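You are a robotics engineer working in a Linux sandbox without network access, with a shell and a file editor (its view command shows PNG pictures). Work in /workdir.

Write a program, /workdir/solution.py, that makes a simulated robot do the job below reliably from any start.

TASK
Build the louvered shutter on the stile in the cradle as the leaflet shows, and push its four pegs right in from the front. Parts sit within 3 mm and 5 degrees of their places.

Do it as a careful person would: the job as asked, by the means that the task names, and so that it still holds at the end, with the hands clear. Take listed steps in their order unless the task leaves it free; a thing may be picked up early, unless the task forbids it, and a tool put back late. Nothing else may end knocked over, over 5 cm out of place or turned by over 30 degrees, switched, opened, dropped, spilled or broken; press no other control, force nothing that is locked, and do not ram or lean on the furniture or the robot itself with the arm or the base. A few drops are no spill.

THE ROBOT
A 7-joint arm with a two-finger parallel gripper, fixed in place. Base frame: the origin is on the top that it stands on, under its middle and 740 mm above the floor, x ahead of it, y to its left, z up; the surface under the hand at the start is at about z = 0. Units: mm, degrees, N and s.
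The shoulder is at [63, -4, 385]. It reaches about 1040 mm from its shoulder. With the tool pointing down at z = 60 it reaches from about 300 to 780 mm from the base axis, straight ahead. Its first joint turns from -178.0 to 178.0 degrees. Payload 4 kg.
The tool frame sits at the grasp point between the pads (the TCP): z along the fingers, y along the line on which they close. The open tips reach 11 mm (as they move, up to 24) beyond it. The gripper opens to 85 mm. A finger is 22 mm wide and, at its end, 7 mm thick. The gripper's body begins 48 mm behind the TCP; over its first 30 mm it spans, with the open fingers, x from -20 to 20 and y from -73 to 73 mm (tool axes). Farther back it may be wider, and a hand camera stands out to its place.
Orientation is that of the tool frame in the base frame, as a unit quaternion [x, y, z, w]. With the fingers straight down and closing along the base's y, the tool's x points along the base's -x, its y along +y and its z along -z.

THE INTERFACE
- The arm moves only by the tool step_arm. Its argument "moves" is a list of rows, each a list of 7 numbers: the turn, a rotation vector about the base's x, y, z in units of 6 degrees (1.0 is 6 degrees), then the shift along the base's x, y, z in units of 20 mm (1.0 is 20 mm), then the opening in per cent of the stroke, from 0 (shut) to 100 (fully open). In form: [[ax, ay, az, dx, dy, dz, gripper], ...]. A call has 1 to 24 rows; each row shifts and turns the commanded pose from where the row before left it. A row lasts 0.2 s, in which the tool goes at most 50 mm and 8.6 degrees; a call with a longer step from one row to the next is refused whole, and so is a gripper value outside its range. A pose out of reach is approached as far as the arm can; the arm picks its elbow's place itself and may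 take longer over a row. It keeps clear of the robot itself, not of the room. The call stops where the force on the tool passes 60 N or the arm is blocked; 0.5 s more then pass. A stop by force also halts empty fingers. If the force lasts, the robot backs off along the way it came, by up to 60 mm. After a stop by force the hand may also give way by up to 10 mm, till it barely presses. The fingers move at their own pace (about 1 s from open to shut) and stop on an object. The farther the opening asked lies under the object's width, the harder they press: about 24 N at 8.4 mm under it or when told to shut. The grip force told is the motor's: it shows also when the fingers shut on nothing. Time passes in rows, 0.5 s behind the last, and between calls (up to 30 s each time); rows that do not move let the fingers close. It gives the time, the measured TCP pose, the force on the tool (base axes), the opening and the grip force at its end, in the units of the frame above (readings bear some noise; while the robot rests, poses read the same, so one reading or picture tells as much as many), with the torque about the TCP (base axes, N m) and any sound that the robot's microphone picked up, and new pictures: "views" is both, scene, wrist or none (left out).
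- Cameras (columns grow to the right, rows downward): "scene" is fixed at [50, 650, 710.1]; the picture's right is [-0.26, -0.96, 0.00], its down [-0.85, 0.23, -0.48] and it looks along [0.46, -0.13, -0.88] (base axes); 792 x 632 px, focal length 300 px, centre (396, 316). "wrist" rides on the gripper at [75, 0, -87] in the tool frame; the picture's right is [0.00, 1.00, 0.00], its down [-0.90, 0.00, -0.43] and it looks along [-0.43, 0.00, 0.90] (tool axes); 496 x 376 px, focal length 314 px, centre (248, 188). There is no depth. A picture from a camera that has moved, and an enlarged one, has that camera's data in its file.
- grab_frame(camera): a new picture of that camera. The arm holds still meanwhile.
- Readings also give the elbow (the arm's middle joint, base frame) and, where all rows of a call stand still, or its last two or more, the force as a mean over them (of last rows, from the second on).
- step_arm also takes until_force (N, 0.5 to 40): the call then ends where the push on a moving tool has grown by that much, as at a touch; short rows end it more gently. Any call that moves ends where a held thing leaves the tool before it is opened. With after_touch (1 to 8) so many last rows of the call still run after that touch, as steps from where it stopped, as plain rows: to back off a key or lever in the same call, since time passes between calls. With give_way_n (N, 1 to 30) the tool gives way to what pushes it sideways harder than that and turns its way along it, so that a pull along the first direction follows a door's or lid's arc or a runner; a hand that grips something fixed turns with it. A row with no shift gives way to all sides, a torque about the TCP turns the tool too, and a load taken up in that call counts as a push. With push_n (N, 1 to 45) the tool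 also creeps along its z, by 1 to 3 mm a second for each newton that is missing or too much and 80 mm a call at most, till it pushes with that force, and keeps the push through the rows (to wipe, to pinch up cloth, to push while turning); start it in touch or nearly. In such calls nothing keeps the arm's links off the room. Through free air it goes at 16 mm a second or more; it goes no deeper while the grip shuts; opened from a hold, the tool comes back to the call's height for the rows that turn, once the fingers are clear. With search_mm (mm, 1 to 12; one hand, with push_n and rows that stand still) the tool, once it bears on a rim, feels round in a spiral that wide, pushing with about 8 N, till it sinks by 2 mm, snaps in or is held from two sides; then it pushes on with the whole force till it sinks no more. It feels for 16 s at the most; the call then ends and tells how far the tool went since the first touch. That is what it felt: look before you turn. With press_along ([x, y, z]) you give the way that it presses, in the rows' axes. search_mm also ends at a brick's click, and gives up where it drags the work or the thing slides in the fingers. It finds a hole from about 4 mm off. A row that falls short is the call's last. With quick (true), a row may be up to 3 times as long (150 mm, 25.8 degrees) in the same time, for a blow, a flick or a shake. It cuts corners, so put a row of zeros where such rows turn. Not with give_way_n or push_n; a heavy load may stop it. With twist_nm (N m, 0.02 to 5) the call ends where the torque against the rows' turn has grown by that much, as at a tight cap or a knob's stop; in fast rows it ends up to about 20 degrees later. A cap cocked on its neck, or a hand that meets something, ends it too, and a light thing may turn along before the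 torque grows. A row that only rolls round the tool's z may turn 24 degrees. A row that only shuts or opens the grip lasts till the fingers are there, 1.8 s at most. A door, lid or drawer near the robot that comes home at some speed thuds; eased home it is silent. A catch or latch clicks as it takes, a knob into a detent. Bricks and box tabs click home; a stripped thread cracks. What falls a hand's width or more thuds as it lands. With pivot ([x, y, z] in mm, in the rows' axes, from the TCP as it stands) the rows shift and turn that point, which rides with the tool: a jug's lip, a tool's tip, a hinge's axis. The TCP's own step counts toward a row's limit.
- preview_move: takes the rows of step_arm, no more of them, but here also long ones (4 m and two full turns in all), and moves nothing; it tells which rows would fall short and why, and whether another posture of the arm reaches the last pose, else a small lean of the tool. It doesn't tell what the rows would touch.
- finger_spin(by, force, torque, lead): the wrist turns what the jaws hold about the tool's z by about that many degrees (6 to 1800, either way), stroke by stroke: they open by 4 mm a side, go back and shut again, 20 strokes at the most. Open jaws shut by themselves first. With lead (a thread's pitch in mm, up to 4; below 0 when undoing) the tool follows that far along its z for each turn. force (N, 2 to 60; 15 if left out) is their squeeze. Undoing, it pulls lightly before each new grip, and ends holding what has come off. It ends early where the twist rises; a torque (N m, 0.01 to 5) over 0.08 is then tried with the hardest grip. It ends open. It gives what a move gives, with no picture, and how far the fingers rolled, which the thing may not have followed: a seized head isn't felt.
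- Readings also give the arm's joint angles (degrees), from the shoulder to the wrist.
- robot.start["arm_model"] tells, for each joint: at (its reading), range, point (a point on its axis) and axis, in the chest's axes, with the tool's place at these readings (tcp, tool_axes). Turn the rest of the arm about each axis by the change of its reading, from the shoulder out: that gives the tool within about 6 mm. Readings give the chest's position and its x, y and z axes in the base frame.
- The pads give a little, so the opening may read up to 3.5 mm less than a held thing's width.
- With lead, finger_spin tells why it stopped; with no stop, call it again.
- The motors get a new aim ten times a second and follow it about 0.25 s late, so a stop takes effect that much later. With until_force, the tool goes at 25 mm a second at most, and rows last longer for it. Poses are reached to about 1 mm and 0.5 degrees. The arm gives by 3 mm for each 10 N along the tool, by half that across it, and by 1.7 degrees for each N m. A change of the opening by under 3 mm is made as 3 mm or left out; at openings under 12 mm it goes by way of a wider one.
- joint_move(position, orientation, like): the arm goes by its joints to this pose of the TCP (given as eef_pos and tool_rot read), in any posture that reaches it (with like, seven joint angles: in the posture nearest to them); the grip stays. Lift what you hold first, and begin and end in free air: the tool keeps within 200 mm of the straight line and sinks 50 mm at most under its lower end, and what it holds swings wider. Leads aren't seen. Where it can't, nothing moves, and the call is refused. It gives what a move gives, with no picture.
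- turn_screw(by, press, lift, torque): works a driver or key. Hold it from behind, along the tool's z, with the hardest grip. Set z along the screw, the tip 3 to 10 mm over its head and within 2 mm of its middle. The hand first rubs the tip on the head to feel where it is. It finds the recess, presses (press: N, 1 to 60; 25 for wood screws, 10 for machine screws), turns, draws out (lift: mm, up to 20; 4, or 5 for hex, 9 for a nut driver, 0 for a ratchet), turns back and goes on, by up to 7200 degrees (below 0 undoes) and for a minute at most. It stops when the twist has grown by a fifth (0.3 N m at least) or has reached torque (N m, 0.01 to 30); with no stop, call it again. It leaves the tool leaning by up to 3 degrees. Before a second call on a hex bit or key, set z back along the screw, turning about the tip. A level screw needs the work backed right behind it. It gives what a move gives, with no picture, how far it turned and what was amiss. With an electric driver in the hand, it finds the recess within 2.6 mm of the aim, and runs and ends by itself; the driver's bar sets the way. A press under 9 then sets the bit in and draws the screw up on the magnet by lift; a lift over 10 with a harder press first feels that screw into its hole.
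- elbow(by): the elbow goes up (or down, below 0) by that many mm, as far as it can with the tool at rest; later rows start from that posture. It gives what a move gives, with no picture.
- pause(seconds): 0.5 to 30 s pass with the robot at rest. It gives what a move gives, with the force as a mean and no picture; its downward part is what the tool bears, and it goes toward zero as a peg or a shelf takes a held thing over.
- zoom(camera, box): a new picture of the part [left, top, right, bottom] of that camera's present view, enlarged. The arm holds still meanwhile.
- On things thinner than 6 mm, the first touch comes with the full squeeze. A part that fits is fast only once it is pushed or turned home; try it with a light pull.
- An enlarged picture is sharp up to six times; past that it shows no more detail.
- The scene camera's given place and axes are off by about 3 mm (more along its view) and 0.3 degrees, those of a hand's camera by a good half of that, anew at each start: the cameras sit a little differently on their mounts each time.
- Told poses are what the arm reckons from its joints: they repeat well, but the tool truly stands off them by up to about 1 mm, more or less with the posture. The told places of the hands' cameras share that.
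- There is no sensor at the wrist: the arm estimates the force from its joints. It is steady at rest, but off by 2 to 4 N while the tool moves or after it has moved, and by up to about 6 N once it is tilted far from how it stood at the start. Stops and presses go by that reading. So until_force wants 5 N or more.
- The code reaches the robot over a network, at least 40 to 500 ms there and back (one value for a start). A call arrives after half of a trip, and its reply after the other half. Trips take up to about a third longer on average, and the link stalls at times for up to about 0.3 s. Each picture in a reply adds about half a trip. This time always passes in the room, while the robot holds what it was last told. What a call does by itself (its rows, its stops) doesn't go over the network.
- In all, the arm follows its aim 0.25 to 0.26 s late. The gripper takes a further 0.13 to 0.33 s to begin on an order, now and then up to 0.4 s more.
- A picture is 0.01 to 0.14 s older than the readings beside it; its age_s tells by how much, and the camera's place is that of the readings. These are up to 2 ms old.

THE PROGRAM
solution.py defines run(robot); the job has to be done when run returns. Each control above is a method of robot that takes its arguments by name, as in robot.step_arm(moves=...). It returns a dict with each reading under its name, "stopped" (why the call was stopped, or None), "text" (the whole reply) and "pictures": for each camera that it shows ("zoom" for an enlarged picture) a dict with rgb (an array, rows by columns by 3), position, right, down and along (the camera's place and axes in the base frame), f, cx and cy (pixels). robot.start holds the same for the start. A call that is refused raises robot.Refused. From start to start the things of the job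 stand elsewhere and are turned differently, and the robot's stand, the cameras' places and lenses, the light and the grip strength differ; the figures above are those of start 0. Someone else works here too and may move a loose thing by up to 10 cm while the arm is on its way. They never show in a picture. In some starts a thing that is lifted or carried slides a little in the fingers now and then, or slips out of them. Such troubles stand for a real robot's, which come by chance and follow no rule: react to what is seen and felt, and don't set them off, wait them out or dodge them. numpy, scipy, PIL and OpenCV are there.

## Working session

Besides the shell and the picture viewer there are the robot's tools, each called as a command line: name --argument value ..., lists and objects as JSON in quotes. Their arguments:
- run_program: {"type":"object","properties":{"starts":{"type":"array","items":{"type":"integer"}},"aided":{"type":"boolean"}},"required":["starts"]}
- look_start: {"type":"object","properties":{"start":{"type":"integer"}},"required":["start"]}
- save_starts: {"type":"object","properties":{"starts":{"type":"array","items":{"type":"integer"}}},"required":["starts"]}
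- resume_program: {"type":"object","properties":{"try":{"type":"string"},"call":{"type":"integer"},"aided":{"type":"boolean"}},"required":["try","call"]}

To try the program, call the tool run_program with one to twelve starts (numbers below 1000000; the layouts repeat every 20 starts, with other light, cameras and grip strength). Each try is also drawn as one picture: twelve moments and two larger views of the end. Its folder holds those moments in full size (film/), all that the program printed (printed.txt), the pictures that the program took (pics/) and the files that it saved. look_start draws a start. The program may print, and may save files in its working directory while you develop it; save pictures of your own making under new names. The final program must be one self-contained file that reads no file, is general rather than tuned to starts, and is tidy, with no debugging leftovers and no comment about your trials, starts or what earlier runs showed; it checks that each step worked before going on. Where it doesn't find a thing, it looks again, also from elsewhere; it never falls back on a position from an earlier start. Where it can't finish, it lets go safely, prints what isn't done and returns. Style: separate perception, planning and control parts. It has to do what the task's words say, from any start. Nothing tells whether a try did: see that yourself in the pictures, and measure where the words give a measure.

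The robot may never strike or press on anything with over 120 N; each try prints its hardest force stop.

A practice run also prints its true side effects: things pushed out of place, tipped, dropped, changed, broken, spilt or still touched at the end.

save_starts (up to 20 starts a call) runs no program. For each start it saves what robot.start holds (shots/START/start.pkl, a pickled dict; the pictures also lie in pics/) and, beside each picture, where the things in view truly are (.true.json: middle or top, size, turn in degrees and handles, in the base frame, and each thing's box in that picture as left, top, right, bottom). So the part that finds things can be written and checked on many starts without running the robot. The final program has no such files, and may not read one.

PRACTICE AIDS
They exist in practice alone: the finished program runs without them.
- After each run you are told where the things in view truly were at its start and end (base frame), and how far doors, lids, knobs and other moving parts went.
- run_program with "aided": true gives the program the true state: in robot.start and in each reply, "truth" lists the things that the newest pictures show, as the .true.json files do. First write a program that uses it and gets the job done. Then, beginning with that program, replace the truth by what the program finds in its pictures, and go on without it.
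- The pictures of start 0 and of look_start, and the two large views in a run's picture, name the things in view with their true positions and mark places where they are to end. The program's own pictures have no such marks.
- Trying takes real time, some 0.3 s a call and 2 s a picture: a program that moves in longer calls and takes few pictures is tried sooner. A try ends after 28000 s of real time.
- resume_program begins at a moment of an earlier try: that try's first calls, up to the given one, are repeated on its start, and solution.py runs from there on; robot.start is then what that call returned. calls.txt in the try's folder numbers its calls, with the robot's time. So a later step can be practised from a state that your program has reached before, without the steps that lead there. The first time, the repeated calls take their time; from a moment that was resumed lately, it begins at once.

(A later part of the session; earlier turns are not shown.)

```bash
cd /workdir; cat src/a_base.py src/b_parts.py
```

```text
"""Builds a louvered shutter on the cradled stile and pins it with four pegs.

Lengths are in mm and angles in degrees, in the robot's base frame unless a
name says otherwise. The file has four parts: geometry, perception, planning
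and control; the job itself comes last.
"""
import copy
import functools
import itertools
import re

import cv2
import numpy as np
from scipy.optimize import least_squares
from scipy.spatial import ConvexHull
from scipy.spatial.transform import Rotation

# =============================================================================
# Geometry
# =============================================================================

EX, EY, EZ = np.eye(3)


def unit(vector):
    vector = np.asarray(vector, float)
    return vector / np.linalg.norm(vector, axis=-1, keepdims=True)


def sin(angle):
    return np.sin(np.radians(angle))


def cos(angle):
    return np.cos(np.radians(angle))


def heading(angle):
    """The level unit vector at this bearing."""
    return np.array([cos(angle), sin(angle), 0.0])


def bearing(vector):
    return float(np.degrees(np.arctan2(vector[1], vector[0])))


def angle_between(first, second):
    return float(np.degrees(np.arccos(np.clip(unit(first) @ unit(second), -1, 1))))


def turn(rotvec):
    """The rotation matrix of a rotation vector."""
    return Rotation.from_rotvec(np.asarray(rotvec, float), degrees=True).as_matrix()


def rotvec_of(matrix):
    return Rotation.from_matrix(matrix).as_rotvec(degrees=True)


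def axes_from(z_axis, y_hint):
    """Right-handed axes, as columns, with this z and a y nearest to the hint."""
    z_axis = unit(z_axis)
    y_axis = unit(y_hint - z_axis * (z_axis @ y_hint))
    return np.column_stack([np.cross(y_axis, z_axis), y_axis, z_axis])


class Pose:
    """A place and its axes. `a @ b` chains poses; `a(points)` maps points."""

    def __init__(self, position=(0, 0, 0), axes=None):
        self.p = np.array(position, float)
        self.R = np.eye(3) if axes is None else np.array(axes, float)

    x = property(lambda self: self.R[:, 0])
    y = property(lambda self: self.R[:, 1])
    z = property(lambda self: self.R[:, 2])

    def __call__(self, points):
        return np.asarray(points, float) @ self.R.T + self.p

    def __matmul__(self, other):
        return Pose(self(other.p), self.R @ other.R)

    def inverse(self):
        return Pose(-self.p @ self.R, self.R.T)

    def local(self, points):
        return (np.asarray(points, float) - self.p) @ self.R

    def shifted(self, shift):
        return Pose(self.p + shift, self.R)

    def turned(self, rotvec, about=None):
        """This pose turned about a point, by default its own origin."""
        about = self.p if about is None else about
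        rotation = turn(rotvec)
        return Pose(about + rotation @ (self.p - about), rotation @ self.R)

    def nudged(self, change):
        """This pose after a shift and a turn (six numbers) in its own axes."""
        return self @ Pose(change[:3], turn(change[3:]))

    def reversed(self):
        """This pose after a half turn about its own z."""
        return Pose(self.p, self.R * [-1, -1, 1])

    def toward(self, other, share):
        return Pose(self.p + share * (other.p - self.p),
                    turn(share * rotvec_of(other.R @ self.R.T)) @ self.R)


class Solid:
    """A union of boxes, each with its middle, half sizes and axes."""

    def __init__(self, centres=(), halves=(), axes=()):
        self.centres, self.halves = np.reshape(centres, (-1, 3)), np.reshape(halves, (-1, 3))
        self.axes = np.reshape(axes, (-1, 3, 3))

    @staticmethod
    def box(xs, ys, zs):
        spans = np.array([xs, ys, zs], float)
        return Solid(spans.mean(axis=1), np.ptp(spans, axis=1) / 2, np.eye(3))

    def __add__(self, other):
        return Solid(np.vstack([self.centres, other.centres]), np.vstack([self.halves, other.halves]),
                     np.concatenate([self.axes, other.axes]))

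    def at(self, pose):
        return Solid(pose(self.centres), self.halves, pose.R @ self.axes)

    def grown(self, margin):
        return Solid(self.centres, self.halves + margin, self.axes)

    def near(self, point, radius):
        keep = self._distances(point[None])[:, 0] < radius
        return Solid(self.centres[keep], self.halves[keep], self.axes[keep])

    def _local(self, points):
        return (points[None] - self.centres[:, None]) @ self.axes

    def _distances(self, points):
        beyond = np.abs(self._local(points)) - self.halves[:, None]
        outside = np.maximum(beyond, 0)
        return np.sqrt(np.einsum("ijk,ijk->ij", outside, outside)) + np.minimum(beyond.max(axis=2), 0)

    def distance(self, points):
        """How far each point lies outside the solid; below zero if inside."""
        return self._distances(points).min(axis=0, initial=1e3)

    def _free_share(self, starts, ends):
        """The share of each straight way that lies before the solid."""
        start = self._local(starts)
        run = self._local(ends) - start
        run[np.abs(run) < 1e-9] = 1e-9
        first, second = (-self.halves[:, None] - start) / run, (self.halves[:, None] - start) / run
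        enters, leaves = np.minimum(first, second).max(axis=2), np.maximum(first, second).min(axis=2)
        return np.where((enters < leaves) & (leaves > 0), enters, 1.0).min(axis=0, initial=1.0)

    def hides(self, eye, points):
        """Whether the solid stands between the eye and each point."""
        return self._free_share(eye[None], points) < 1

    def top_under(self, points, ceiling):
        """The height of the solid's top, or of the table, at each point's place."""
        ground = points * [1, 1, 0]
        return ceiling * (1 - self._free_share(ground + ceiling * EZ, ground))

    def corners(self):
        signs = np.array(list(itertools.product((-1, 1), repeat=3)))
        return self.centres[:, None] + (signs * self.halves[:, None]) @ self.axes.transpose(0, 2, 1)

    def skin(self, spacing):
        """Points all over the surface."""
        clouds = []
        for centre, half, axes in zip(self.centres, self.halves, self.axes):
            ticks = [np.linspace(-1, 1, int(np.ceil(2 * h / spacing)) + 1) for h in half]
            grid = np.stack(np.meshgrid(*ticks), axis=-1).reshape(-1, 3)
            clouds.append(centre + (grid[np.abs(grid).max(axis=1) == 1] * half) @ axes.T)
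        return np.vstack(clouds)


class Outline:
    """Sample points along the edges of a part that can show in a picture, in its own frame.

    Each point has its edge's direction, the way out of the part, and the normals of the
    two faces that meet there. It shows where the first face is seen and the second is not.
    """

    def __init__(self, rows=()):
        self.rows = np.reshape(rows, (-1, 16))
        self.points, self.along, self.outward, self.seen, self.unseen = np.split(self.rows[:, :15], 5, axis=1)
        self.rim = self.rows[:, 15] > 0

    def __add__(self, other):
        return Outline(np.vstack([self.rows, other.rows]))

    def where(self, keep):
        return Outline(self.rows[keep])

    @staticmethod
    def edge(start, end, outward, seen, unseen, rim=False):
        length = np.linalg.norm(end - start)
        along = (end - start) / length
        steps = np.linspace(1.0, length - 1.0, int(np.clip(length / 1.5, 3, 12 + length / 5)))
        return Outline([[*(start + step * along), *along, *outward, *seen, *unseen, rim] for step in steps])

    @staticmethod
    def bar(*sections, bevel=0.0):
        """The silhouette of a convex bar along x, from sections (x, half width, half height)."""
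        corners = np.array([[x, y * (width - a), z * (height - b)] for x, width, height in sections
                            for y in (-1, 1) for z in (-1, 1) for a, b in {(bevel, 0), (0, bevel)}], float)
        hull, outline = ConvexHull(corners), Outline()
        for face, neighbours in enumerate(hull.neighbors):
            for other in neighbours:
                seen, unseen = hull.equations[[face, other], :3]
                start, end = corners[np.intersect1d(hull.simplices[face], hull.simplices[other])]
                if seen @ unseen < 0.999 and np.linalg.norm(end - start) > 3:
                    outline += Outline.edge(start, end, unit(seen + unseen), seen, unseen)
        return outline

    @staticmethod
    def hole(centre, half_a, half_b):
        """The rim of a rectangular hole in a face whose normal is half_a x half_b."""
        normal, outline = unit(np.cross(half_a, half_b)), Outline()
        for out, side in ((half_a, half_b), (-half_a, half_b), (half_b, half_a), (-half_b, half_a)):
            outline += Outline.edge(centre + out - side, centre + out + side, unit(-out), normal, -normal, True)
        return outline


# -----------------------------------------------------------------------------
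# The hand, in the tool frame, and the robot's stand, in the base frame.

def tip_reach(opening):
    """How far the fingertips reach beyond the TCP; they move on arcs."""
    return np.sqrt(57.15 ** 2 - (opening / 2 - 5.5) ** 2) - 32.65


def strut(start, end, half_x, half_y):
    """A box that runs between two (y, z) points of the tool's middle plane."""
    start, end = np.array([0, *start], float), np.array([0, *end], float)
    axes = axes_from(end - start, np.cross(end - start, EX))
    return Solid((start + end) / 2, [half_x, half_y, np.linalg.norm(end - start) / 2], axes)


def finger_solids(opening):
    """The two fingers' ends, and their links."""
    gap, tip = opening / 2, tip_reach(opening)
    end = Solid.box((-11, 11), (gap, gap + 7), (tip - 37.5, tip))
    end += Solid.box((-7.5, 7.5), (gap + 6, gap + 13.5), (tip - 40, tip - 5))
    links = strut((gap + 8, tip - 9), (gap + 26, tip - 52), 7.5, 5)
    links += Solid.box((-14, 14), (gap, gap + 31), (tip - 60, tip - 41))
    links += strut((gap + 25, tip - 54), (53 + opening / 6, -84), 17, 7)
    links += strut((gap + 7, tip - 47), (13, -75), 19, 6)
    opposite = Pose(axes=turn(180 * EZ))
    return end + end.at(opposite), links + links.at(opposite)


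PALM = (Solid.box((-20, 20), (-60, 60), (-95, -70)) + Solid.box((-20, 20), (-25, 25), (-70, -48))
        + Solid.box((-38, 38), (-22, 22), (-170, -88)) + Solid.box((-25, 25), (-42, 42), (-170, -80))
        + Solid.box((-57, -30), (-18, 18), (-125, -83)) + Solid.box((30, 78), (-46, 46), (-172, -135)))
LENS = Pose([75.0, 0.0, -87.0], turn(-25.5 * EY))
HAND_CAMERA = Solid.box((-13, 13), (-13, 13), (-26, 1)).at(LENS)
STAND = (Solid.box((-90, 120), (-130, 190), (78, 100)) + Solid.box((-100, 100), (-100, 100), (0, 80))
         + Solid.box((12, 108), (-48, 48), (100, 440)) + Solid.box((-85, -25), (110, 190), (100, 900)))
UNDER_STAND = Solid.box((-90, 120), (-130, 190), (0, 100))  # Its plate juts out over the table.


def hand_solid(opening):
    return sum(finger_solids(opening), Solid())


@functools.lru_cache(maxsize=None)
def hand_skin(opening):
    ends, links = finger_solids(opening)
    return np.vstack([ends.skin(5.0), links.skin(10.0), (PALM + HAND_CAMERA).skin(20.0)])


# -----------------------------------------------------------------------------
# The parts. Each has its origin in its middle (a peg: in the middle of its head),
# x along it (a peg: toward its tip), and z up as it lies on the table.

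SLOT_X, SLOT_ANGLE, SLOT_DEPTH = (np.arange(10) - 4.5) * 29.0, 35.0, 12.0
MORTISE_X, PEG_HOLE_DEPTH, PEG_HEAD = np.array([-172.0, 172.0]), 17.0, 18.0


class Pattern:
    """How a thing is told from above, on a map with cells of some size at one of some levels.

    `face` and `around` are rectangles (x0, x1, y0, y1) that do and don't have its colour.
    """

    def __init__(self, colour, levels, face, around, cell=3.0, reversible=True):
        self.colour, self.levels, self.face, self.around = colour, levels, face, around
        self.cell, self.reversible = cell, reversible


class Kind:
    """A kind of part: how many there are, its shape and its look.

    After any of the quarter turns about its length that are `alike`, it is the same as before.
    """

    def __init__(self, name, count, alike, solid, outline, pattern):
        self.name, self.count, self.alike = name, count, alike
        self.solid, self.outline, self.pattern = solid, outline, pattern
        self.half = solid.halves[0]
        self.width = 2 * self.half[1]
        self.skin = solid.skin(8.0)
        self.length = np.ptp(self.skin[:, 0])
        self.underside = self.skin[self.skin[:, 2] < 0]


def quarter_turns(count):
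    return Pose(axes=turn(90 * count * EX))


def centred(half_x, half_y, half_z):
    return Solid.box((-half_x, half_x), (-half_y, half_y), (-half_z, half_z))


def margins(x0, x1, half_y, gap=2.0, width=5.0):
    """Four strips round a rectangle."""
    return [(x0, x1, half_y + gap, half_y + gap + width), (x0, x1, -half_y - gap - width, -half_y - gap),
            (x0 - gap - width, x0 - gap, -half_y, half_y), (x1 + gap, x1 + gap + width, -half_y, half_y)]


def stile_outline(up):
    """A stile with its slots facing up (1) or down (-1)."""
    outline = Outline.bar((-195, 15, 18), (195, 15, 18), bevel=0.8)
    if up > 0:
        outline = outline.where(outline.points[:, 2] > 5)
    for x in MORTISE_X:
        for side in (-1, 1):
            centre = np.array([x, 15 * side, up * (18 - PEG_HOLE_DEPTH)])
            outline += Outline.hole(centre, 3.45 * side * EZ, 3.45 * EX)
    return outline


def slotted_face(up):
    outline = Outline()
    for x in SLOT_X:
        outline += Outline.hole(np.array([x, 0, 18 * up]), 16.35 * heading(SLOT_ANGLE),
                                3.3 * up * heading(SLOT_ANGLE + 90))
    for x in MORTISE_X:
        outline += Outline.hole(np.array([x, 0, 18 * up]), 14.35 * EX, 5.3 * up * EY)
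    return outline


def slot_patches():
    """Small squares that lie within the slots and mortises."""
    spots = [x * EX + step * heading(SLOT_ANGLE) for x in SLOT_X for step in np.linspace(-13, 13, 7)]
    spots += [(x + step) * EX for x in MORTISE_X for step in np.linspace(-11, 11, 12)]
    return [(x - 1.8, x + 1.8, y - 1.8, y + 1.8) for x, y, _ in spots]


def rail_outline():
    outline = Outline.bar((-62, 22.5, 15), (62, 22.5, 15), bevel=0.8)
    outline += Outline.bar((-89, 12.5, 3.5), (-87.5, 14, 5), (87.5, 14, 5), (89, 12.5, 3.5))
    for x in (-62 - PEG_HOLE_DEPTH, 62 + PEG_HOLE_DEPTH):
        for side in (-1, 1):
            outline += Outline.hole(np.array([x, 0, 5 * side]), 3.8 * side * EX, 3.8 * EY)
    return outline


LOWER_STILE = Kind("lower stile", 1, [0], centred(195, 15, 18), stile_outline(1) + slotted_face(1),
                   Pattern("bright", [54], [(-194, 194, -14, 14)], slot_patches()))
UPPER_STILE = Kind("upper stile", 1, [0], centred(195, 15, 18), stile_outline(-1) + slotted_face(-1),
                   Pattern("cream", [28], [(-193, 193, -12, 12), (-193, -180, -12, 12), (180, 193, -12, 12)],
                           margins(-195, 195, 15, gap=7)))
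RAIL = Kind("rail", 2, [0, 2], centred(62, 22.5, 15) + centred(89, 14, 5), rail_outline(),
            Pattern("cream", [22], [(-60, 60, -20, 20), (62, 86, -12, 12), (-86, -62, -12, 12)],
                    margins(-89, 89, 22.5, gap=6)))
SLAT = Kind("slat", 10, [0, 2], centred(73.5, 16, 3),
            Outline.bar((-73.5, 14.5, 1.5), (-72, 16, 3), (72, 16, 3), (73.5, 14.5, 1.5)),
            Pattern("yellow", [16, 5, 40], [(-72, 72, -15, 15)], margins(-73.5, 73.5, 16)))
PEG = Kind("peg", 4, [0, 1, 2, 3], centred(7, 8, 8) + Solid.box((-11, 35), (-3, 3), (-3, 3)),
           Outline.bar((-11, 3, 3), (-7, 8, 8), (7, 8, 8)) + Outline.bar((0, 3, 3), (33.5, 3, 3), (35, 1.5, 1.5)),
           Pattern("brown", [9, 27], [(-8, 6, -7, 7), (8, 34, -2.5, 2.5)],
                   margins(-11, 35, 8, gap=4) + [(13, 35, 6, 11), (13, 35, -11, -6)], 2.0, False))

TABLE = Solid.box((-2000, 2000), (-2000, 2000), (-500, 0))

# The cradle, with the two sticks that are fixed beside it, in the lower stile's frame: -y is the front.
CRADLE = sum([Solid.box((-215, 215), (-40, 40), (-36, -18)), Solid.box((-211, 211), (-16, 16), (-18, -6))]
             + [Solid.box((x - 25, x + 25), (-33, 33), (-18, 8)) for x in (-100, 100)]
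             + [Solid.box((-341, 281), (y - 6.5, y + 6.5), (-36, -24)) for y in (-113, -193)], Solid())

# The leaflet on its stand, from the middle of its lower edge; it leans toward y.
LEAFLET = (Solid.box((-218, 218), (-5, 12), (0, 315)).at(Pose(axes=turn(-30 * EX)))
           + Solid.box((-218, 218), (100, 190), (0, 180)))
LEAFLET_FOOT = Pattern("white", [0], [(-208, 208, 3, 12)],
                       [(-208, 208, -12, -3), (218, 232, 0, 8), (-232, -218, 0, 8)], reversible=False)


class Part:
    """A part of some kind at a pose. A `stray` one was dropped or moved, and may lie on others."""

    def __init__(self, kind, pose, stray=False):
        self.kind, self.pose, self.stray = kind, pose, stray

    @property
    def solid(self):
        return self.kind.solid.at(self.pose)

    @property
    def side(self):
        """The number of quarter turns about the part's length that brings its z nearest to straight up."""
        return int(np.argmax([(self.pose @ quarter_turns(count)).z[2] for count in range(4)]))

    def stances(self):
        """The poses that describe this part equally well, with the same side up."""
        return [self.pose, self.pose.reversed()] if self.kind.pattern.reversible else [self.pose]

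    def lies_like(self, pose, slack):
        """Whether both ends of the part are that near to where they would be at the pose."""
        probes = np.array([[1, 1, 0], [-1, -1, 0]]) * [self.kind.length / 2, self.kind.half[1], 0]
        return any(np.abs(stance(probes) - pose(probes)).max() < slack for stance in self.stances())


def on_table(kind, pose):
    """The pose moved up or down until the part touches the table."""
    return pose.shifted(-pose(kind.skin)[:, 2].min() * EZ)


def settled(kind, pose, ground):
    """The pose in which a part rests on the ground's solids when laid at this place and bearing."""
    level = Pose(pose.p * [1, 1, 0], turn(bearing(pose.x) * EZ))
    points = kind.underside
    inset = points - np.clip(points, -3.0, 3.0)
    lifts = ground.near(level.p, 220).top_under(level(inset), 70.0) - points[:, 2]
    planes = ConvexHull(np.vstack([np.column_stack([points[:, :2], lifts]), -100 * EZ])).equations
    planes = planes[planes[:, 2] > 0.01]
    heights = -planes[:, 3] / planes[:, 2]
    best = np.argmin(heights - 0.1 * planes[:, 2])
    return level @ Pose(heights[best] * EZ, axes_from(planes[best, :3], np.cross(planes[best, :3], EX)))
```

```bash
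cd /workdir; cat src/c_view.py
```

```text
# =============================================================================
# Perception
# =============================================================================

CHANNELS = np.array([[1 / 3, 1 / 3, 1 / 3], [0.8, 0.0, -0.8], [1.0, -1.0, 0.0]], np.float32)


class View:
    """A picture with its camera, corrected by the camera's measured mounting error."""

    NEAREST = 10.0

    def __init__(self, picture, mount=Pose(), hand=Solid()):
        self.rgb = np.asarray(picture["rgb"], np.float32)
        self.channels = self.rgb @ CHANNELS.T
        self.told = Pose(picture["position"], axes_from(picture["along"], np.asarray(picture["down"])))
        self.camera = self.told @ mount
        self.f = picture["f"]
        self.centre = np.array([picture["cx"], picture["cy"]])
        self.size = np.array(self.rgb.shape[1::-1])
        self.clear = self.free_of(hand.grown(1.5))

    def remount(self, mount):
        self.camera = self.told @ mount

    def project(self, points, camera=None):
        local = (camera or self.camera).local(points)
        return self.centre + self.f * local[..., :2] / np.maximum(local[..., 2:], 1.0)

    def inside(self, pixels, margin=2.0):
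        return np.all((pixels > margin) & (pixels < self.size - margin), axis=-1)

    def box_round(self, points, camera):
        """The part of the picture, of the same shape, that shows the points to this camera with a margin."""
        pixels = self.project(points, camera)
        size = self.size * np.clip(((np.ptp(pixels, axis=0) + 16) / self.size).max(), 1 / 5, 1)
        corner = np.clip((pixels.min(axis=0) + pixels.max(axis=0) - size) / 2, 0, self.size - size)
        return [int(round(value)) for value in (*corner, *(corner + size))]

    def free_of(self, solid):
        """A map of the picture that is 0 where the solid shows and 1 elsewhere."""
        free = np.ones(self.rgb.shape[:2], np.uint8)
        for corners in solid.corners():
            depths = self.camera.local(corners)[:, 2:] - self.NEAREST
            ahead = depths[:, 0] > 0
            shares = depths[ahead, None] / (depths[ahead, None] - depths[~ahead])
            cuts = corners[ahead, None] + shares * (corners[~ahead] - corners[ahead, None])
            if ahead.any():
                pixels = self.project(np.vstack([corners[ahead], *cuts]))
                cv2.fillConvexPoly(free, cv2.convexHull(pixels.astype(np.int32)), 0)
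        return free.astype(np.float32)

    @staticmethod
    def sample(image, pixels):
        """Values of the picture, or of a map of its size, at a 2-D array of pixels."""
        grid = np.asarray(pixels, np.float32) - 0.5
        if not grid.size:
            return np.zeros(grid.shape[:2] + image.shape[2:], np.float32)
        return cv2.remap(image, grid[..., 0], grid[..., 1], cv2.INTER_LINEAR, borderMode=cv2.BORDER_REPLICATE)

    def shows(self, points, obstacles=Solid()):
        """Whether each point lies in the picture, hidden by neither the hand nor the obstacles."""
        pixels = self.project(points)
        clear = self.sample(self.clear, pixels[None])[0] > 0.99
        return self.inside(pixels, 3) & clear & ~obstacles.grown(-0.9).hides(self.camera.p, points)


class EdgeMatches:
    """Where the edges of a part, expected at a pose, really lie in a view.

    `lighter` says that the part is lighter than what lies behind it; holes are always darker.
    An edge counts where the colour changes by at least the `contrast` per pixel.
    """

    BLEED = 0.36  # Pixels by which the lighter side of a strong edge spreads into the darker.

    def __init__(self, view, kind, pose, reach, obstacles, lighter=False, contrast=4.0):
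        outline = kind.outline
        sight = unit(pose.local(view.camera.p) - outline.points)
        outline = outline.where((np.sum(sight * outline.seen, axis=1) > 0.25 * outline.rim)
                                & (np.sum(sight * outline.unseen, axis=1) <= 0))
        outline = outline.where(view.shows(pose(outline.points), obstacles + kind.solid.at(pose)))
        self.view, self.outline, self.expected = view, outline, outline
        self.found, self.across, self.scale = np.empty((0, 2)), np.empty((0, 2)), np.empty(0)
        if len(outline.points):
            self._search(pose, reach, outline.rim | lighter, contrast)

    def _search(self, pose, reach, darker_outside, contrast):
        view, outline = self.view, self.outline
        points = pose(outline.points)
        pixels = view.project(points)
        along = unit(view.project(points + outline.along @ pose.R.T) - pixels)
        across = along[:, ::-1] * [1, -1]
        outward = view.project(points + outline.outward @ pose.R.T) - pixels
        across *= np.where(np.sum(across * outward, axis=1) < 0, -1, 1)[:, None]
        scale = view.f / view.camera.local(points)[:, 2]
        span = max(1.5, reach * np.median(scale))
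        offsets = np.arange(-np.ceil(span) - 2, np.ceil(span) + 2.1, 0.5)
        line = pixels[:, None] + offsets[None, :, None] * across[:, None]
        width = np.clip(0.6 * np.median(scale), 0.7, 4.0)
        profile = np.mean([view.sample(view.channels, line + k * width * along[:, None])
                           for k in (-1, -0.5, 0, 0.5, 1)], axis=0)
        slope = cv2.GaussianBlur(np.gradient(profile, 0.5, axis=1), (7, 1), 1.2)
        strength = np.linalg.norm(slope, axis=2)
        usable = (slope[..., 0] * darker_outside[:, None] <= 0) & view.inside(line, 1)
        score = np.where(usable & (view.sample(view.clear, line) > 0.5), strength, 0.0)
        peaks = np.zeros_like(score, bool)
        peaks[:, 2:-2] = (strength[:, 2:-2] >= strength[:, 1:-3]) & (strength[:, 2:-2] > strength[:, 3:-1])
        merit = np.where(peaks, np.sqrt(score) * np.exp(-0.5 * (offsets / span) ** 2), 0.0)
        best = np.clip(merit.argmax(axis=1), 1, len(offsets) - 2)
        rows = np.arange(len(best))
        before, top, after = (strength[rows, best + k] for k in (-1, 0, 1))
        shift = np.clip(0.5 * (before - after) / np.minimum(before - 2 * top + after, -1e-6), -1, 1)
        good = (merit[rows, best] > 0) & (top > contrast)
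        inner, outer = (profile[rows, np.clip(best + k, 0, len(offsets) - 1), 0] + 1 for k in (-4, 4))
        bleed = self.BLEED * np.tanh(np.log(inner / outer))
        self.found = (pixels + (offsets[best] + 0.5 * shift - bleed)[:, None] * across)[good]
        self.outline, self.across, self.scale = outline.where(good), across[good], scale[good]

    def misses(self, pose, camera=None):
        """How far, in pixels, each edge point at this pose lies from its match."""
        pixels = self.view.project(pose(self.outline.points), camera)
        return np.sum((pixels - self.found) * self.across, axis=1)


def robust(misses, worth=60):
    """Residuals that discount outliers and together count as no more than `worth` readings."""
    return np.sign(misses) * np.sqrt(np.log1p(misses ** 2) * min(1.0, worth / len(misses)))


class Fit:
    """A part's pose, refined from a guess until its outline lies on the pictures' edges.

    `freedom` gives, for the part's three shifts and three turns, how far the guess may be
    off; zero holds that coordinate. `support` is the share of the visible outline that
    ends up on an edge, `end_support` that of its crosswise edges, and `count` the number
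    of points that do.
    """

    def __init__(self, views, kind, guess, freedom, reaches=(4.0, 2.0, 0.8), obstacles=Solid(), **look):
        freedom = np.asarray(freedom, float)
        free, change = freedom > 0, np.zeros(6)
        self.pose, self.support, self.end_support, self.count = guess, 0.0, 0.0, 0
        for reach in reaches:
            self.matches = [EdgeMatches(view, kind, self.pose, reach, obstacles, **look) for view in views]
            if sum(len(m.found) for m in self.matches) < 8:
                return
            noise = np.concatenate([np.maximum(0.4, 0.15 * reach * m.scale) for m in self.matches])

            def residuals(values):
                change[free] = values
                pose = guess.nudged(change)
                misses = np.concatenate([m.misses(pose) for m in self.matches])
                return np.concatenate([robust(misses / noise), values / freedom[free]])

            change[free] = least_squares(residuals, change[free], x_scale=freedom[free], max_nfev=20, ftol=1e-4).x
            self.pose = guess.nudged(change)
        self.close = [np.abs(m.misses(self.pose)) < np.maximum(0.9, 0.43 * reaches[-1] * m.scale)
                      for m in self.matches]
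        along = np.concatenate([m.outline.along[close, 0] for m, close in zip(self.matches, self.close)])
        expected = np.concatenate([m.expected.along[:, 0] for m in self.matches])
        self.count, self.support = len(along), len(along) / len(expected)
        self.end_support = (np.sum(np.abs(along) < 0.5) + 2) / (np.sum(np.abs(expected) < 0.5) + 2)

    @property
    def merit(self):
        """A measure by which to choose between fits to the same pictures."""
        return self.count * self.support * (1 + self.end_support)


def calibrate(views, stile):
    """The hand camera's mounting error and the lower stile's pose, from several views of it."""
    fits = [Fit([view], LOWER_STILE, stile, (5, 5, 5, 0.5, 0.5, 1), lighter=True) for view in views]
    matches = [fit.matches[0] for fit in fits if fit.support > 0.5]
    doubt = np.array([2, 2, 2, 0.2, 0.2, 0.2, 10, 10, 0.5, 0.05, 0.05, 2])

    def residuals(values):
        mount, pose = Pose().nudged(values[:6]), stile.nudged(values[6:])
        return np.concatenate([values / doubt]
                              + [robust(m.misses(pose, m.view.told @ mount) / 1.5) for m in matches])

    values = least_squares(residuals, np.zeros(12), x_scale=doubt).x
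    return Pose().nudged(values[:6]), stile.nudged(values[6:])


# -----------------------------------------------------------------------------
# Finding parts from above.

def ramp(values, low, high):
    return np.clip((values - low) / (high - low), 0, 1)


def colour_map(rgb, colour, table):
    """How well each pixel, from 0 to 1, has the named colour, judged against the table's."""
    relative = (cv2.GaussianBlur(rgb, (3, 3), 0.6) + 1) / table.astype(np.float32)
    total = relative.sum(axis=2)
    light = np.log(total / 3)
    warm, red = ((relative[..., 0] - relative[..., channel]) / total for channel in (2, 1))
    if colour == "bright":
        return ramp(light, 0.0, 1.0)
    if colour == "cream":
        return ramp(light, 0.2, 0.5) * ramp(warm, 0.17, 0.12)
    if colour == "white":
        return ramp(light, 0.3, 0.6) * ramp(warm, 0.08, 0.05)
    if colour == "yellow":
        return ramp(light, 0.0, 0.3) * ramp(warm, 0.1, 0.17)
    if colour == "warm":
        return ramp(warm, 0.08, 0.15)
    if colour == "brown":
        return ramp(light, 0.65, 0.4) * ramp(red, 0.025, 0.06) * ramp(red - 0.47 * warm, 0.0, 0.01)
    return ramp(light, 0.4, 0.25) * ramp(warm, 0.08, 0.05)


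def table_colour(view):
    """The commonest dark grey in a view of the table."""
    pixels = view.rgb[view.clear > 0]
    light = pixels.mean(axis=1)
    grey = np.ptp(pixels, axis=1) < 0.3 * light
    return np.median(pixels[grey & (light < 1.25 * np.percentile(light[grey], 30))], axis=0)


class Plan:
    """A map, seen from above, of where the views show a pattern's colour at some level."""

    def __init__(self, views, pattern, table, level, centre, radius, obstacles=Solid()):
        ticks = np.arange(-radius, radius, pattern.cell)
        self.pattern = pattern
        self.points = np.stack(np.meshgrid(centre[0] + ticks, centre[1] + ticks, [level]), axis=-1)[:, :, 0]
        total, weight = np.zeros((2, len(ticks), len(ticks)), np.float32)
        for view in views:
            pixels = view.project(self.points)
            steep = unit(view.camera.p - self.points)[..., 2] ** 4
            share = view.inside(pixels) * view.sample(view.clear * view.free_of(obstacles), pixels) * steep
            total += share * view.sample(colour_map(view.rgb, pattern.colour, table), pixels)
            weight += share
        self.likeness = (total / np.maximum(weight, 0.01) - 0.5) * (weight > 0.01)

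    def _kernel(self, patches, angle, size):
        cell = self.pattern.cell
        ticks = (np.arange(2 * size + 1) - size) * cell
        x = ticks[None] * cos(angle) + ticks[:, None] * sin(angle)
        y = ticks[:, None] * cos(angle) - ticks[None] * sin(angle)
        kernel = np.zeros(x.shape, np.float32)
        for x0, x1, y0, y1 in patches:
            cover = ramp(np.minimum(np.minimum(x - x0, x1 - x), np.minimum(y - y0, y1 - y)) / cell, -0.5, 0.5)
            kernel += cover / cover.sum() / len(patches)
        return kernel

    def candidates(self, least, most):
        """Scores, from 0 to 1, and poses at which the map looks like the pattern, best first."""
        pattern = self.pattern
        extent = np.abs(pattern.face + pattern.around).max()
        size = int(1.2 * extent / pattern.cell) + 1
        best, angles = np.zeros((2, *self.likeness.shape), np.float32)
        for angle in np.arange(0, 180 if pattern.reversible else 360, np.degrees(2 * pattern.cell / extent)):
            kernel = self._kernel(pattern.face, angle, size) - self._kernel(pattern.around, angle, size)
            score = cv2.filter2D(self.likeness, -1, kernel, borderType=cv2.BORDER_CONSTANT)
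            angles[score > best] = angle
            best = np.maximum(best, score)
        peaks = np.argwhere((best > least) & (best == cv2.dilate(best, np.ones((9, 9)))))
        peaks = sorted(map(tuple, peaks), key=lambda peak: -best[peak])[:most]
        return [(best[peak], Pose(self.points[peak], turn(angles[peak] * EZ))) for peak in peaks]


def find_lower_stile(view, centre, robot_place):
    """The pose of the stile in the cradle, with its front (-y) away from the robot, or None."""
    plan = Plan([view], LOWER_STILE.pattern, table_colour(view), 54, centre, 420)
    fits = [Fit([view], LOWER_STILE, pose.shifted(-18 * EZ), (5, 5, 0, 0, 0, 1.5), lighter=True)
            for _, pose in plan.candidates(0.1, 4)]
    fits = [fit for fit in fits if fit.support > 0.55 and fit.count > 150]
    if not fits:
        return None
    pose = max(fits, key=lambda fit: fit.support).pose
    return pose if pose.local(robot_place)[1] > 0 else pose.reversed()


def find_leaflet(views, table, stile):
    """The pose of the leaflet's lower edge, which faces the cradle, or None."""
    plan = Plan(views, LEAFLET_FOOT, table, 0, stile([150, 150, 0]), 480, STAND)
    return next((pose for _, pose in plan.candidates(0.55, 8) if pose.local(stile.p)[1] < 0), None)


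def fit_lying(views, kind, guess, ground, reaches=(4.0, 2.0, 0.8)):
    """The fit of a part near a guess: as it would rest on the ground's solids, or else askew like the guess."""
    rest, fits = settled(kind, guess, ground), []
    if Part(kind, guess).lies_like(rest, 7.5):
        rough = Fit(views, kind, rest, (5, 5, 0, 0, 0, 5), reaches[:-1], ground)
        fits.append(Fit(views, kind, settled(kind, rough.pose, ground), (2, 2, 0, 0, 0, 1), reaches[-2:], ground))
    if not fits or (fits[0].support < 0.9 and not Part(kind, guess).lies_like(rest, 0.5)):
        fits.append(Fit(views, kind, guess, (3, 3, 1, 1, 1, 2), reaches, ground))
    return fits[-1] if fits[-1].support > fits[0].support + 0.06 else fits[0]


def fit_held(views, held, tool, obstacles):
    """The fit of a held part, which can slide and turn only in the plane of the pads.

    The long stile shows too little of its ends to tell a slide along it, and glare can make a peg faint.
    """
    closing = np.abs(held.pose.R[1]) > 0.5
    play, slides = (0.2, [0]) if held.kind is UPPER_STILE else (3, [0, 9, -9, 18, -18])
    freedom = (*np.where(closing, 0.3, [play, 2, 2]), *np.where(closing, 3, 0.45))
    fits, contrast = [], 2.0 if held.kind is PEG else 4.0
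    for slide, swing in itertools.product(slides, (0, 4, -4, 8, -8, 13, -13, 19, -19, 26, -26, 34, -34)):
        guess = tool @ held.pose.shifted(slide * held.pose.x * [1, 0, 1]).turned(swing * EY, 8 * EZ)
        fits.append(Fit(views, held.kind, guess, freedom, (4.0, 1.5, 0.7), obstacles, contrast=contrast))
        best = max(fits, key=lambda fit: fit.merit * (1.2 if fit is fits[0] else 1))
        if best.support > 0.8 and best.end_support > 0.55:
            break
    return best


def fit_placed(views, part, obstacles):
    """The fit of a part that is in its known place, which shows the small errors of the hand's pose there."""
    shifts = 1.5 - 0.8 * np.abs(part.pose.R[2])
    return Fit(views, part.kind, part.pose, (*shifts, *(0.1 * np.abs(part.pose.R[2]))), (3.0, 1.2, 0.6), obstacles)


def is_in_place(views, part, obstacles):
    """Whether a part that was built in shows where it belongs, give or take some lean."""
    return Fit(views, part.kind, part.pose, (1, 1.5, 3, 0.5, 2, 0.7), (6.0, 3.0, 1.5, 0.8), obstacles).support > 0.5


def wood_share(view, slat, table):
    """How much of a standing slat's middle line has a slat's colour; a gap shows the leaflet or the table."""
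    points = slat.pose(np.linspace(-62, -12, 21)[:, None] * EX)
    wood = view.sample(colour_map(view.rgb, "warm", table), view.project(points)[None])[0]
    return np.where(view.shows(points), wood, 1).mean()


def peg_gap(views, seat, stile, obstacles):
    """How far a peg stands out from its seat in a stile; infinite if it isn't seen there."""
    seen = fit_placed(views, stile, obstacles + PEG.solid.at(seat))
    seat = seen.pose @ stile.pose.inverse() @ seat if seen.support > 0.5 else seat
    fits = [Fit(views, PEG, seat.shifted(-gap * seat.x), (3, 1, 0.5, 2, 2, 2), (3.0, 1.5, 0.8), obstacles + stile.solid)
            for gap in (0, 3, 6, 10, 14)]
    fit = max(fits, key=lambda fit: fit.count * fit.support)
    return -seat.local(fit.pose.p)[0] if fit.support > 0.5 else np.inf


def find_parts(views, kind, count, table, centre, ground, hidden):
    """Up to `count` loose parts of a kind; the hidden solids are left out of the pictures."""
    guesses = [guess for level in kind.pattern.levels
               for guess in Plan(views, kind.pattern, table, level, centre, 660, hidden).candidates(0.5, count + 4)]
    found = []
    for score, guess in sorted(guesses, key=lambda guess: -guess[0]):
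        if any(part.solid.distance(guess.p[None] * [1, 1, 0] + part.pose.p * EZ)[0] < 0
               and (kind is PEG or abs(part.pose.x @ guess.x) > 0.95) for _, part in found):
            continue
        fit = fit_lying(views, kind, settled(kind, guess, ground), ground)
        if score + fit.support > 1.15:
            found.append((score + fit.support, Part(kind, fit.pose)))
    return [part for _, part in sorted(found, key=lambda item: -item[0])[:count]]


# -----------------------------------------------------------------------------
# Finding a part that may lie in any way.

def stray_spots(views, kind, table, centre, known, overhang):
    """Scores and places near the table where the kind's colour shows with no known solid to explain it."""
    reach, width = max(6.0, kind.half[0] / 2), 0.7 * kind.half[1]
    patch, spots = Pattern(kind.pattern.colour, [], [(-reach, reach, -width, width)], [], kind.pattern.cell), []
    for level in (10, 45):
        plan = Plan(views, patch, table, level, centre, 660, known.grown(3))
        plan.likeness[overhang(plan.points) > 70] = -0.5
        spots += [(score, pose.p) for score, pose in plan.candidates(0.12, 300)]
    return spots


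class Silhouettes:
    """Where some views show a kind's colour round a spot (1) and where they don't (-1).

    They tell nothing (0) where a known solid shows, or a stretch of that colour too broad for a part.
    """

    def __init__(self, views, kind, table, known, spot):
        self.views, self.kind, self.spot, self.maps = views, kind, spot, []
        for view in views:
            colour = colour_map(view.rgb, kind.pattern.colour, table)
            size = int((kind.width + 45) * view.f / np.linalg.norm(view.camera.p - spot))
            broad = cv2.morphologyEx((colour > 0.3).astype(np.uint8), cv2.MORPH_OPEN, np.ones((size, size)))
            narrow = 1 - cv2.dilate(broad, np.ones((9, 9)))
            self.maps.append(view.clear * view.free_of(known.grown(1.5)) * narrow * (2 * colour - 1))

    def _votes(self, points):
        """Each view's value at a 2-D array of points."""
        pixels = [view.project(points) for view in self.views]
        return np.array([view.sample(values, where) * view.inside(where)
                         for view, values, where in zip(self.views, self.maps, pixels)])

    def cover(self, places, axes):
        """For each pose, the area of the kind's colour that the part would cover, less that of other colours."""
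        points = self.kind.solid.skin(self.kind.length / 9) * 0.9
        points = places[:, None] + points @ axes.transpose(0, 2, 1)
        votes = np.where(points[..., 2] < -1, -1, self._votes(points)).mean(axis=2)
        faces = np.prod(self.kind.half) / self.kind.half
        areas = [np.abs(np.einsum("ij,ijk->ik", unit(view.camera.p - places), axes)) @ faces for view in self.views]
        return (votes * areas).sum(axis=0)

    def poses(self):
        """Poses near the spot that match the silhouettes, from trying many and varying the best; one is level."""
        spot, length, random = self.spot, self.kind.length, np.random.default_rng(0)
        ticks = np.linspace(-1, 1, 70) * (0.7 * length + 50)
        grid = np.stack(np.meshgrid(spot[0] + ticks, spot[1] + ticks, np.arange(3, 150, 5)), axis=-1)
        votes = self._votes(grid.reshape(len(ticks), -1, 3)).reshape(len(self.views), -1)
        hull = grid.reshape(-1, 3)[(votes.min(axis=0) > -0.3) & (votes.sum(axis=0) > 1.2)]
        if len(hull) < 10:
            return []
        first, second = hull[random.integers(len(hull), size=(2, 3000))]
        along = unit(second - first + random.normal(size=first.shape))
        across = unit(np.cross(along, random.normal(size=first.shape)))
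        places, axes = (first + second) / 2, np.stack([along, across, np.cross(along, across)], axis=2)
        for spread in np.geomspace(length / 12, 0.7, 14):
            best = np.repeat(np.argsort(-self.cover(places, axes))[:100], 15)
            steps = spread * random.normal(size=(len(best), 6)) * random.random((len(best), 1))
            places = places[best] + steps[:, :3]
            axes = axes[best] @ Rotation.from_rotvec(2 * steps[:, 3:] / [self.kind.width, length, length]).as_matrix()
        poses = [Pose(places[i], axes[i]) for i in np.argsort(-self.cover(places, axes))[:60:20]]
        level = np.array([turn(angle * EZ) for angle in range(0, 360, 10)])
        return poses + [Pose(poses[0].p, level[self.cover(np.tile(poses[0].p, (len(level), 1)), level).argmax()])]


def right_way_round(views, part, obstacles):
    """The part's pose, or that after a half turn about its length if the views show it so."""
    poses = [part.pose, part.pose @ quarter_turns(2)]
    fits = [Fit(views, part.kind, pose, (1, 2, 2, 2, 1, 1), obstacles=obstacles) for pose in poses]
    return poses[np.argmax([fit.merit for fit in fits])]


def find_stray(views, kind, table, spot, known, ground):
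    """A part near a spot that is not one of the known solids, however it lies, or None."""
    silhouettes = Silhouettes(views, kind, table, known, spot)

    def best_fit(guesses):
        fits = [Fit(views, kind, guess, (4, 4, 4, 10, 3, 3), (5.0, 2.5, 1.2, 0.8), ground) for guess in guesses]
        covers = silhouettes.cover(*(np.array(values) for values in zip(*((fit.pose.p, fit.pose.R) for fit in fits))))
        return max((fit for fit, cover in zip(fits, covers) if cover >= min(0.5 * covers.max(), covers.max())),
                   key=lambda fit: fit.merit)

    poses = silhouettes.poses()
    if not poses:
        return None
    poses += [Pose(pose.p, axes_from(np.cross(pose.x, np.cross(EZ, pose.x)), np.cross(EZ, pose.x))) for pose in poses]
    sides = [quarter_turns(count) for count in range(4 // len(kind.alike))]
    fit = best_fit(pose @ side for pose in poses for side in sides)
    for _ in range(2):
        pose = max((fit.pose @ quarter_turns(count) for count in kind.alike), key=lambda pose: pose.z[2])
        beside = [pose.shifted(shift * pose.y) for shift in np.linspace(-1, 1, 7) * kind.half[1]]
        fit = best_fit(beside + [settled(kind, guess, ground) for guess in beside] + [pose @ side for side in sides[1:]]
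                       + [pose.shifted(shift * pose.x) for shift in np.linspace(-1, 1, 12) * kind.length / 7])
    if fit.support < 0.5 or fit.count < 60:
        return None
    pose = max((fit.pose @ quarter_turns(count) for count in kind.alike), key=lambda pose: pose.z[2])
    return Part(kind, fit_lying(views, kind, pose, ground, (2.5, 1.5, 0.8)).pose, stray=True)
```

```bash
cd /workdir; cat src/n_look.py; sed -n '1,74p;121,160p' src/p_hand.py
```

```text
class Lookout:
    """Takes the hand camera about and keeps the world up to date."""

    OVERVIEW = ((-380, -90), (400, -30), (200, 150), (0, -100))
    SECOND_OVERVIEW = ((-200, 120), (-200, -170), (250, -150), (420, 120), (0, 150))
    UNKNOWN = Solid.box((-2000, 2000), (-2000, 2000), (0, 300))

    def __init__(self, arm):
        self.arm, self.planner, self.world = arm, arm.planner, arm.planner.world
        self.table = None
        self.searched = []

    def look_at(self, points, distance, enlarged=False, **options):
        """A list with a view of the points, or an empty one if the arm can't get to see them."""
        arm, points = self.arm, np.atleast_2d(points)
        for pose in self.planner.viewpoints(points, distance, arm.joints, arm.STROKE, **options)[:3]:
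            try:
                arm.travel(pose, None if arm.held else arm.STROKE)
            except Setback:
                continue
            return [arm.view(points if enlarged else None)]
        return []

    def overview(self, places):
        """Views from high up of places on the table, given in the lower stile's frame."""
        return [view for x, y in places for view in self.look_at(self.world.stile([x, y, -36]), 560)]

    def view_ends(self, part):
        """Close views of a long part's two ends."""
        return [view for end in (-1, 1) for view in self.look_at(part.pose(end * part.kind.half[0] * EX), 240)]

    def view_flank(self, part):
        """A slanting view across a long part."""
        across = bearing(part.pose.x) + 90 - bearing(self.planner.kinematics.outward(part.pose.p))
        return self.look_at(part.pose.p, 260, yaws=across + np.array([0, 25, -25, 180, 155, 205]), leans=(58, -18))

    def find_cradle(self):
        """Looks round until the lower stile is seen, and returns that view."""
        foot = self.planner.kinematics.shoulder * [1, 1, 0]
        for angle in (30, -10, 70, -50, 110):
            centre = foot + 350 * heading(angle)
            for view in self.look_at(centre, 560):
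                self.world.stile = find_lower_stile(view, centre, foot)
                if self.world.stile is not None:
                    return view
        raise Setback("the cradle is not to be seen")

    def first_survey(self):
        """Finds the cradle and the leaflet, calibrates the camera on the lower stile, and finds the parts."""
        arm, world = self.arm, self.world
        world.fixtures["leaflet"] = self.UNKNOWN
        views = [self.find_cradle(), *self.overview(self.OVERVIEW)]
        self.table = np.median([table_colour(view) for view in views], axis=0)
        leaflet = find_leaflet(views, self.table, world.stile)
        if leaflet is None:
            views += self.overview(self.SECOND_OVERVIEW)
            leaflet = find_leaflet(views, self.table, world.stile)
        world.fixtures["leaflet"] = Solid() if leaflet is None else LEAFLET.at(leaflet)
        close = [view for yaw in (0, -80, 80)
                 for view in self.look_at(world.stile(18 * EZ), 300, yaws=(yaw, yaw - 15, yaw + 15))]
        arm.mount, world.stile = calibrate(views + close, world.stile)
        world.fixtures["cradle"] = CRADLE.at(world.stile)
        world.built = [Part(LOWER_STILE, world.stile)]
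        for view in views:
            view.remount(arm.mount)
        self._find_lying(views)
        if self.missing():
            self._find_lying(views + self.overview(self.SECOND_OVERVIEW))
        world.mark_table()
        for kind in self.missing():
            self._search(kind, views, [])

    def survey(self):
        """Finds all loose parts anew, and looks closely for those that are not where they were."""
        world = self.world
        former, views = world.loose, []
        for places in (self.OVERVIEW, self.SECOND_OVERVIEW):
            views += self.overview(places)
            self._find_lying(views)
            found = world.loose
            world.loose = [part for part in former if any(part.lies_like(other.pose, 8) for other in found)]
            for kind in self.missing():
                self._search(kind, views, [part.pose.p for part in found + former if part.kind is kind])
            former = world.loose
            if not self.missing():
                return

    def examine(self, kind, spot):
        """Looks at a spot from three sides for a part, however it lies. True if there is one."""
        world, views = self.world, []
        points = spot * [1, 1, 0] + [[x, y, 25] for x in (-30, 30) for y in (-30, 30)]
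        for _ in range(3):
            views += self.look_at(points, 240 + 0.6 * kind.length, unlike=[view.camera.p for view in views])
        part = len(views) > 1 and find_stray(views, kind, self.table, spot, world.lookalikes(kind), world.solid())
        if not part:
            return False
        world.loose.append(part)
        if kind is UPPER_STILE and part.side % 2:
            part.pose = right_way_round(self.view_flank(part), part, world.solid(part))
        return True

    def confirms(self, part):
        """Whether a part that was just built in is seen in its place, from here or else from above."""
        others = self.world.solid(part)
        return (is_in_place([self.arm.view()], part, others)
                or is_in_place(self.look_at(part.pose(part.kind.skin), 300), part, others))

    def fallen_slats(self):
        """The slats that were built in, but that two looks from the front show to be out of their slots."""
        stile, slats = self.world.stile, self.world.built_of(SLAT)
        front = bearing(-stile.y) - bearing(self.planner.kinematics.outward(stile.p))
        for yaws in (10, 20, 0), (-10, 30):
            views = self.look_at(stile(110 * EZ), 400, yaws=front + np.array(yaws), leans=(-15, -25)) if slats else []
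            slats = [slat for slat in slats if views and wood_share(views[0], slat, self.table) < 0.5]
        return slats

    def measure_peg(self, stile, mortise):
        """How far the peg in a hole of this stile is seen to stand out."""
        seat, others = peg_seat(stile, mortise), self.world.solid(self.world.peg_in(stile, mortise), stile)
        points = seat([[x, y, 9] for x in (-25, -8, 6) for y in (-9, 9)] + [[40, y, 20] for y in (-30, 30)])
        return peg_gap(self.look_at(points, 240, enlarged=True), seat, stile, others)

    def missing(self):
        return [kind for kind in (UPPER_STILE, RAIL, SLAT, PEG) if self.world.missing(kind, self.arm.held) > 0]

    def _find_lying(self, views):
        """Finds anew the loose parts that lie in the usual ways."""
        world = self.world
        hidden = world.shutter() + STAND + world.fixtures["leaflet"]
        world.loose = []
        for kind in self.missing():
            world.loose += find_parts(views, kind, world.missing(kind, self.arm.held), self.table,
                                      world.stile(-30 * EY), world.solid(), hidden)

    def _search(self, kind, views, likely):
        """Examines the likely places, then those where the views show something unexplained or a part was last seen.

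        Places that were `searched` before come later.
        """
        world, tried = self.world, []
        near = world.last_seen.get(kind, world.stile.p)

        def doubt(score, spot):
            visits = sum(np.linalg.norm((spot - other)[:2]) < 70 for other in self.searched)
            return np.linalg.norm((spot - near)[:2]) / 800 + max(0, world.overhang(spot)) / 200 + 0.3 * visits - score

        while kind in self.missing() and len(tried) < 4:
            known = world.lookalikes(kind)
            spots = [(0.3, near)] + stray_spots(views, kind, self.table, world.stile(-30 * EY), known, world.overhang)
            spots = [spot for spot in likely + [spot for _, spot in sorted(spots, key=lambda spot: doubt(*spot))]
                     if known.distance(spot[None])[0] > -1 and self.planner.kinematics.faces(spot)
                     and all(np.linalg.norm(spot - other) > 70 for other in tried)]
            if not spots:
                return
            self.searched.append(spots[0])
            if not self.examine(kind, spots[0]):
                tried.append(spots[0])
            likely = [spot for spot in likely if spot is not spots[0]]


class Porter:
    """Picks parts up and lays them down."""

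    def __init__(self, arm, handling, lookout):
        self.arm, self.handling, self.lookout, self.world = arm, handling, lookout, handling.world

    def fetch(self, kind, grips):
        """Gets a part of this kind into one of the grips, by way of a better place if need be."""
        laid = self.put_down(grips) if self.arm.held else None
        for _ in range(10):
            groups = [[laid]] if laid else self.handling.next_parts(kind)
            if not groups:
                raise Setback(f"no {kind.name} is to be seen")
            pick, rest = self.handling.way_to_take(groups, grips, np.inf if laid else 4.0)
            if pick is None:
                laid = None
                self.rearrange([parts[0] for parts in groups])
            elif self.take(pick):
                if rest is None:
                    return
                laid = self.lay(rest)
        raise Setback(f"the {kind.name} lies badly")

    def put_down(self, grips):
        """Lays the held part where one of the grips can take it and returns it; else puts it aside and looks for it."""
        arm = self.arm
        if self.check_hold(arm.view()):
            part, grip = arm.carried, copy.copy(arm.grip)
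            grip.pose = arm.held.pose.inverse()
            plan = self.handling.best_rest(part, [Pick(part, part.pose, grip, 0.0)], grips)
            if plan:
                return self.lay(plan[1])
        self.put_aside()
        self.lookout.survey()
        return None

    def put_aside(self):
        """Lets the held part go over the nearest free place, from as low as the hand gets.

        The hand comes down from high enough for a part that droops, which the table then turns back.
        """
        arm = self.arm
        height = 30 + 0.8 * np.linalg.norm(arm.held.pose(arm.held.kind.skin), axis=1).max()
        tool = self.handling.lowest_release(arm.carried, arm.grip, height)
        arm.travel(tool.shifted(height * EZ))
        arm.feel(tool)
        self.world.lose(arm.release(8))
        self.back_off(50)

    def rearrange(self, parts):
        """Turns over or drags one of these parts, which can't be taken as they lie, and finds it again."""
        for part in parts:
            if self.turn_over(part) or self.drag(part):
                self.world.lose(part)
                if self.lookout.examine(part.kind, part.pose.p):
                    return
                raise Setback(f"the {part.kind.name} is not where it was left")
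        self.world.lose(parts[0])
        raise Setback(f"no way to take the {parts[0].kind.name}")

    def turn_over(self, part):
        """Stands a part on its edge and whisks the fingers from under it. False if there is no way to."""
        arm, plan = self.arm, self.handling.turn_over(part)
        if plan is None:
            return False
        pick, tilted, away = plan
        if self.take(pick):
            self.lower(tilted.shifted(-3 * EZ))
            part.pose = arm.release(RELEASE_SLACK).pose
            arm.move(arm.aim.shifted(0.15 * away), step=3)
            arm.move(arm.aim.shifted(0.85 * away), step=45)
            arm.move(arm.aim.shifted(50 * EZ))
        return True


    def check_hold(self, view):
        """Finds how the part sits in the fingers now. False if the picture doesn't tell."""
        arm = self.arm
        fit = fit_held([view], arm.held, arm.pose, self.world.solid())
        if fit.support < 0.45 or arm.width < arm.grip.width - 6:
            return False
        arm.held.pose = arm.pose.inverse() @ fit.pose
        return True

    def lower(self, rest):
        """Brings the held part down to a pose; returns the height that it was lowered by."""
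        arm, stage = self.arm, self.world.stage
        height = max(35.0, 55.0 - rest(arm.held.kind.skin)[:, 2].min())
        arm.travel(arm.holding_at(rest.shifted(height * EZ)))
        view = arm.view()
        self.check_hold(view)
        if stage and stage.solid.distance(rest.p[None])[0] < 5:
            if fit_placed([view], stage, self.world.solid(stage) + arm.carried.solid).support < 0.4:
                self.world.lose(stage)
                raise Setback("the upper stile is not where it was")
        arm.move(arm.holding_at(rest.shifted(height * EZ)))
        arm.feel(arm.holding_at(rest.shifted(0.3 * EZ)))
        return height

    def lay(self, rest):
        """Lays the held part down, and returns it as it lies."""
        arm, height = self.arm, self.lower(rest)
        part = arm.release(8)
        part.pose = settled(part.kind, part.pose, self.world.solid())
        self.world.loose.append(part)
        self.back_off(height - 10)
        return part

    def back_off(self, rise):
        """Draws the open fingers off a part, and lifts them."""
        back = self.arm.aim.shifted(-22 * self.arm.aim.z)
        self.arm.move(back, back.shifted(rise * EZ))
```

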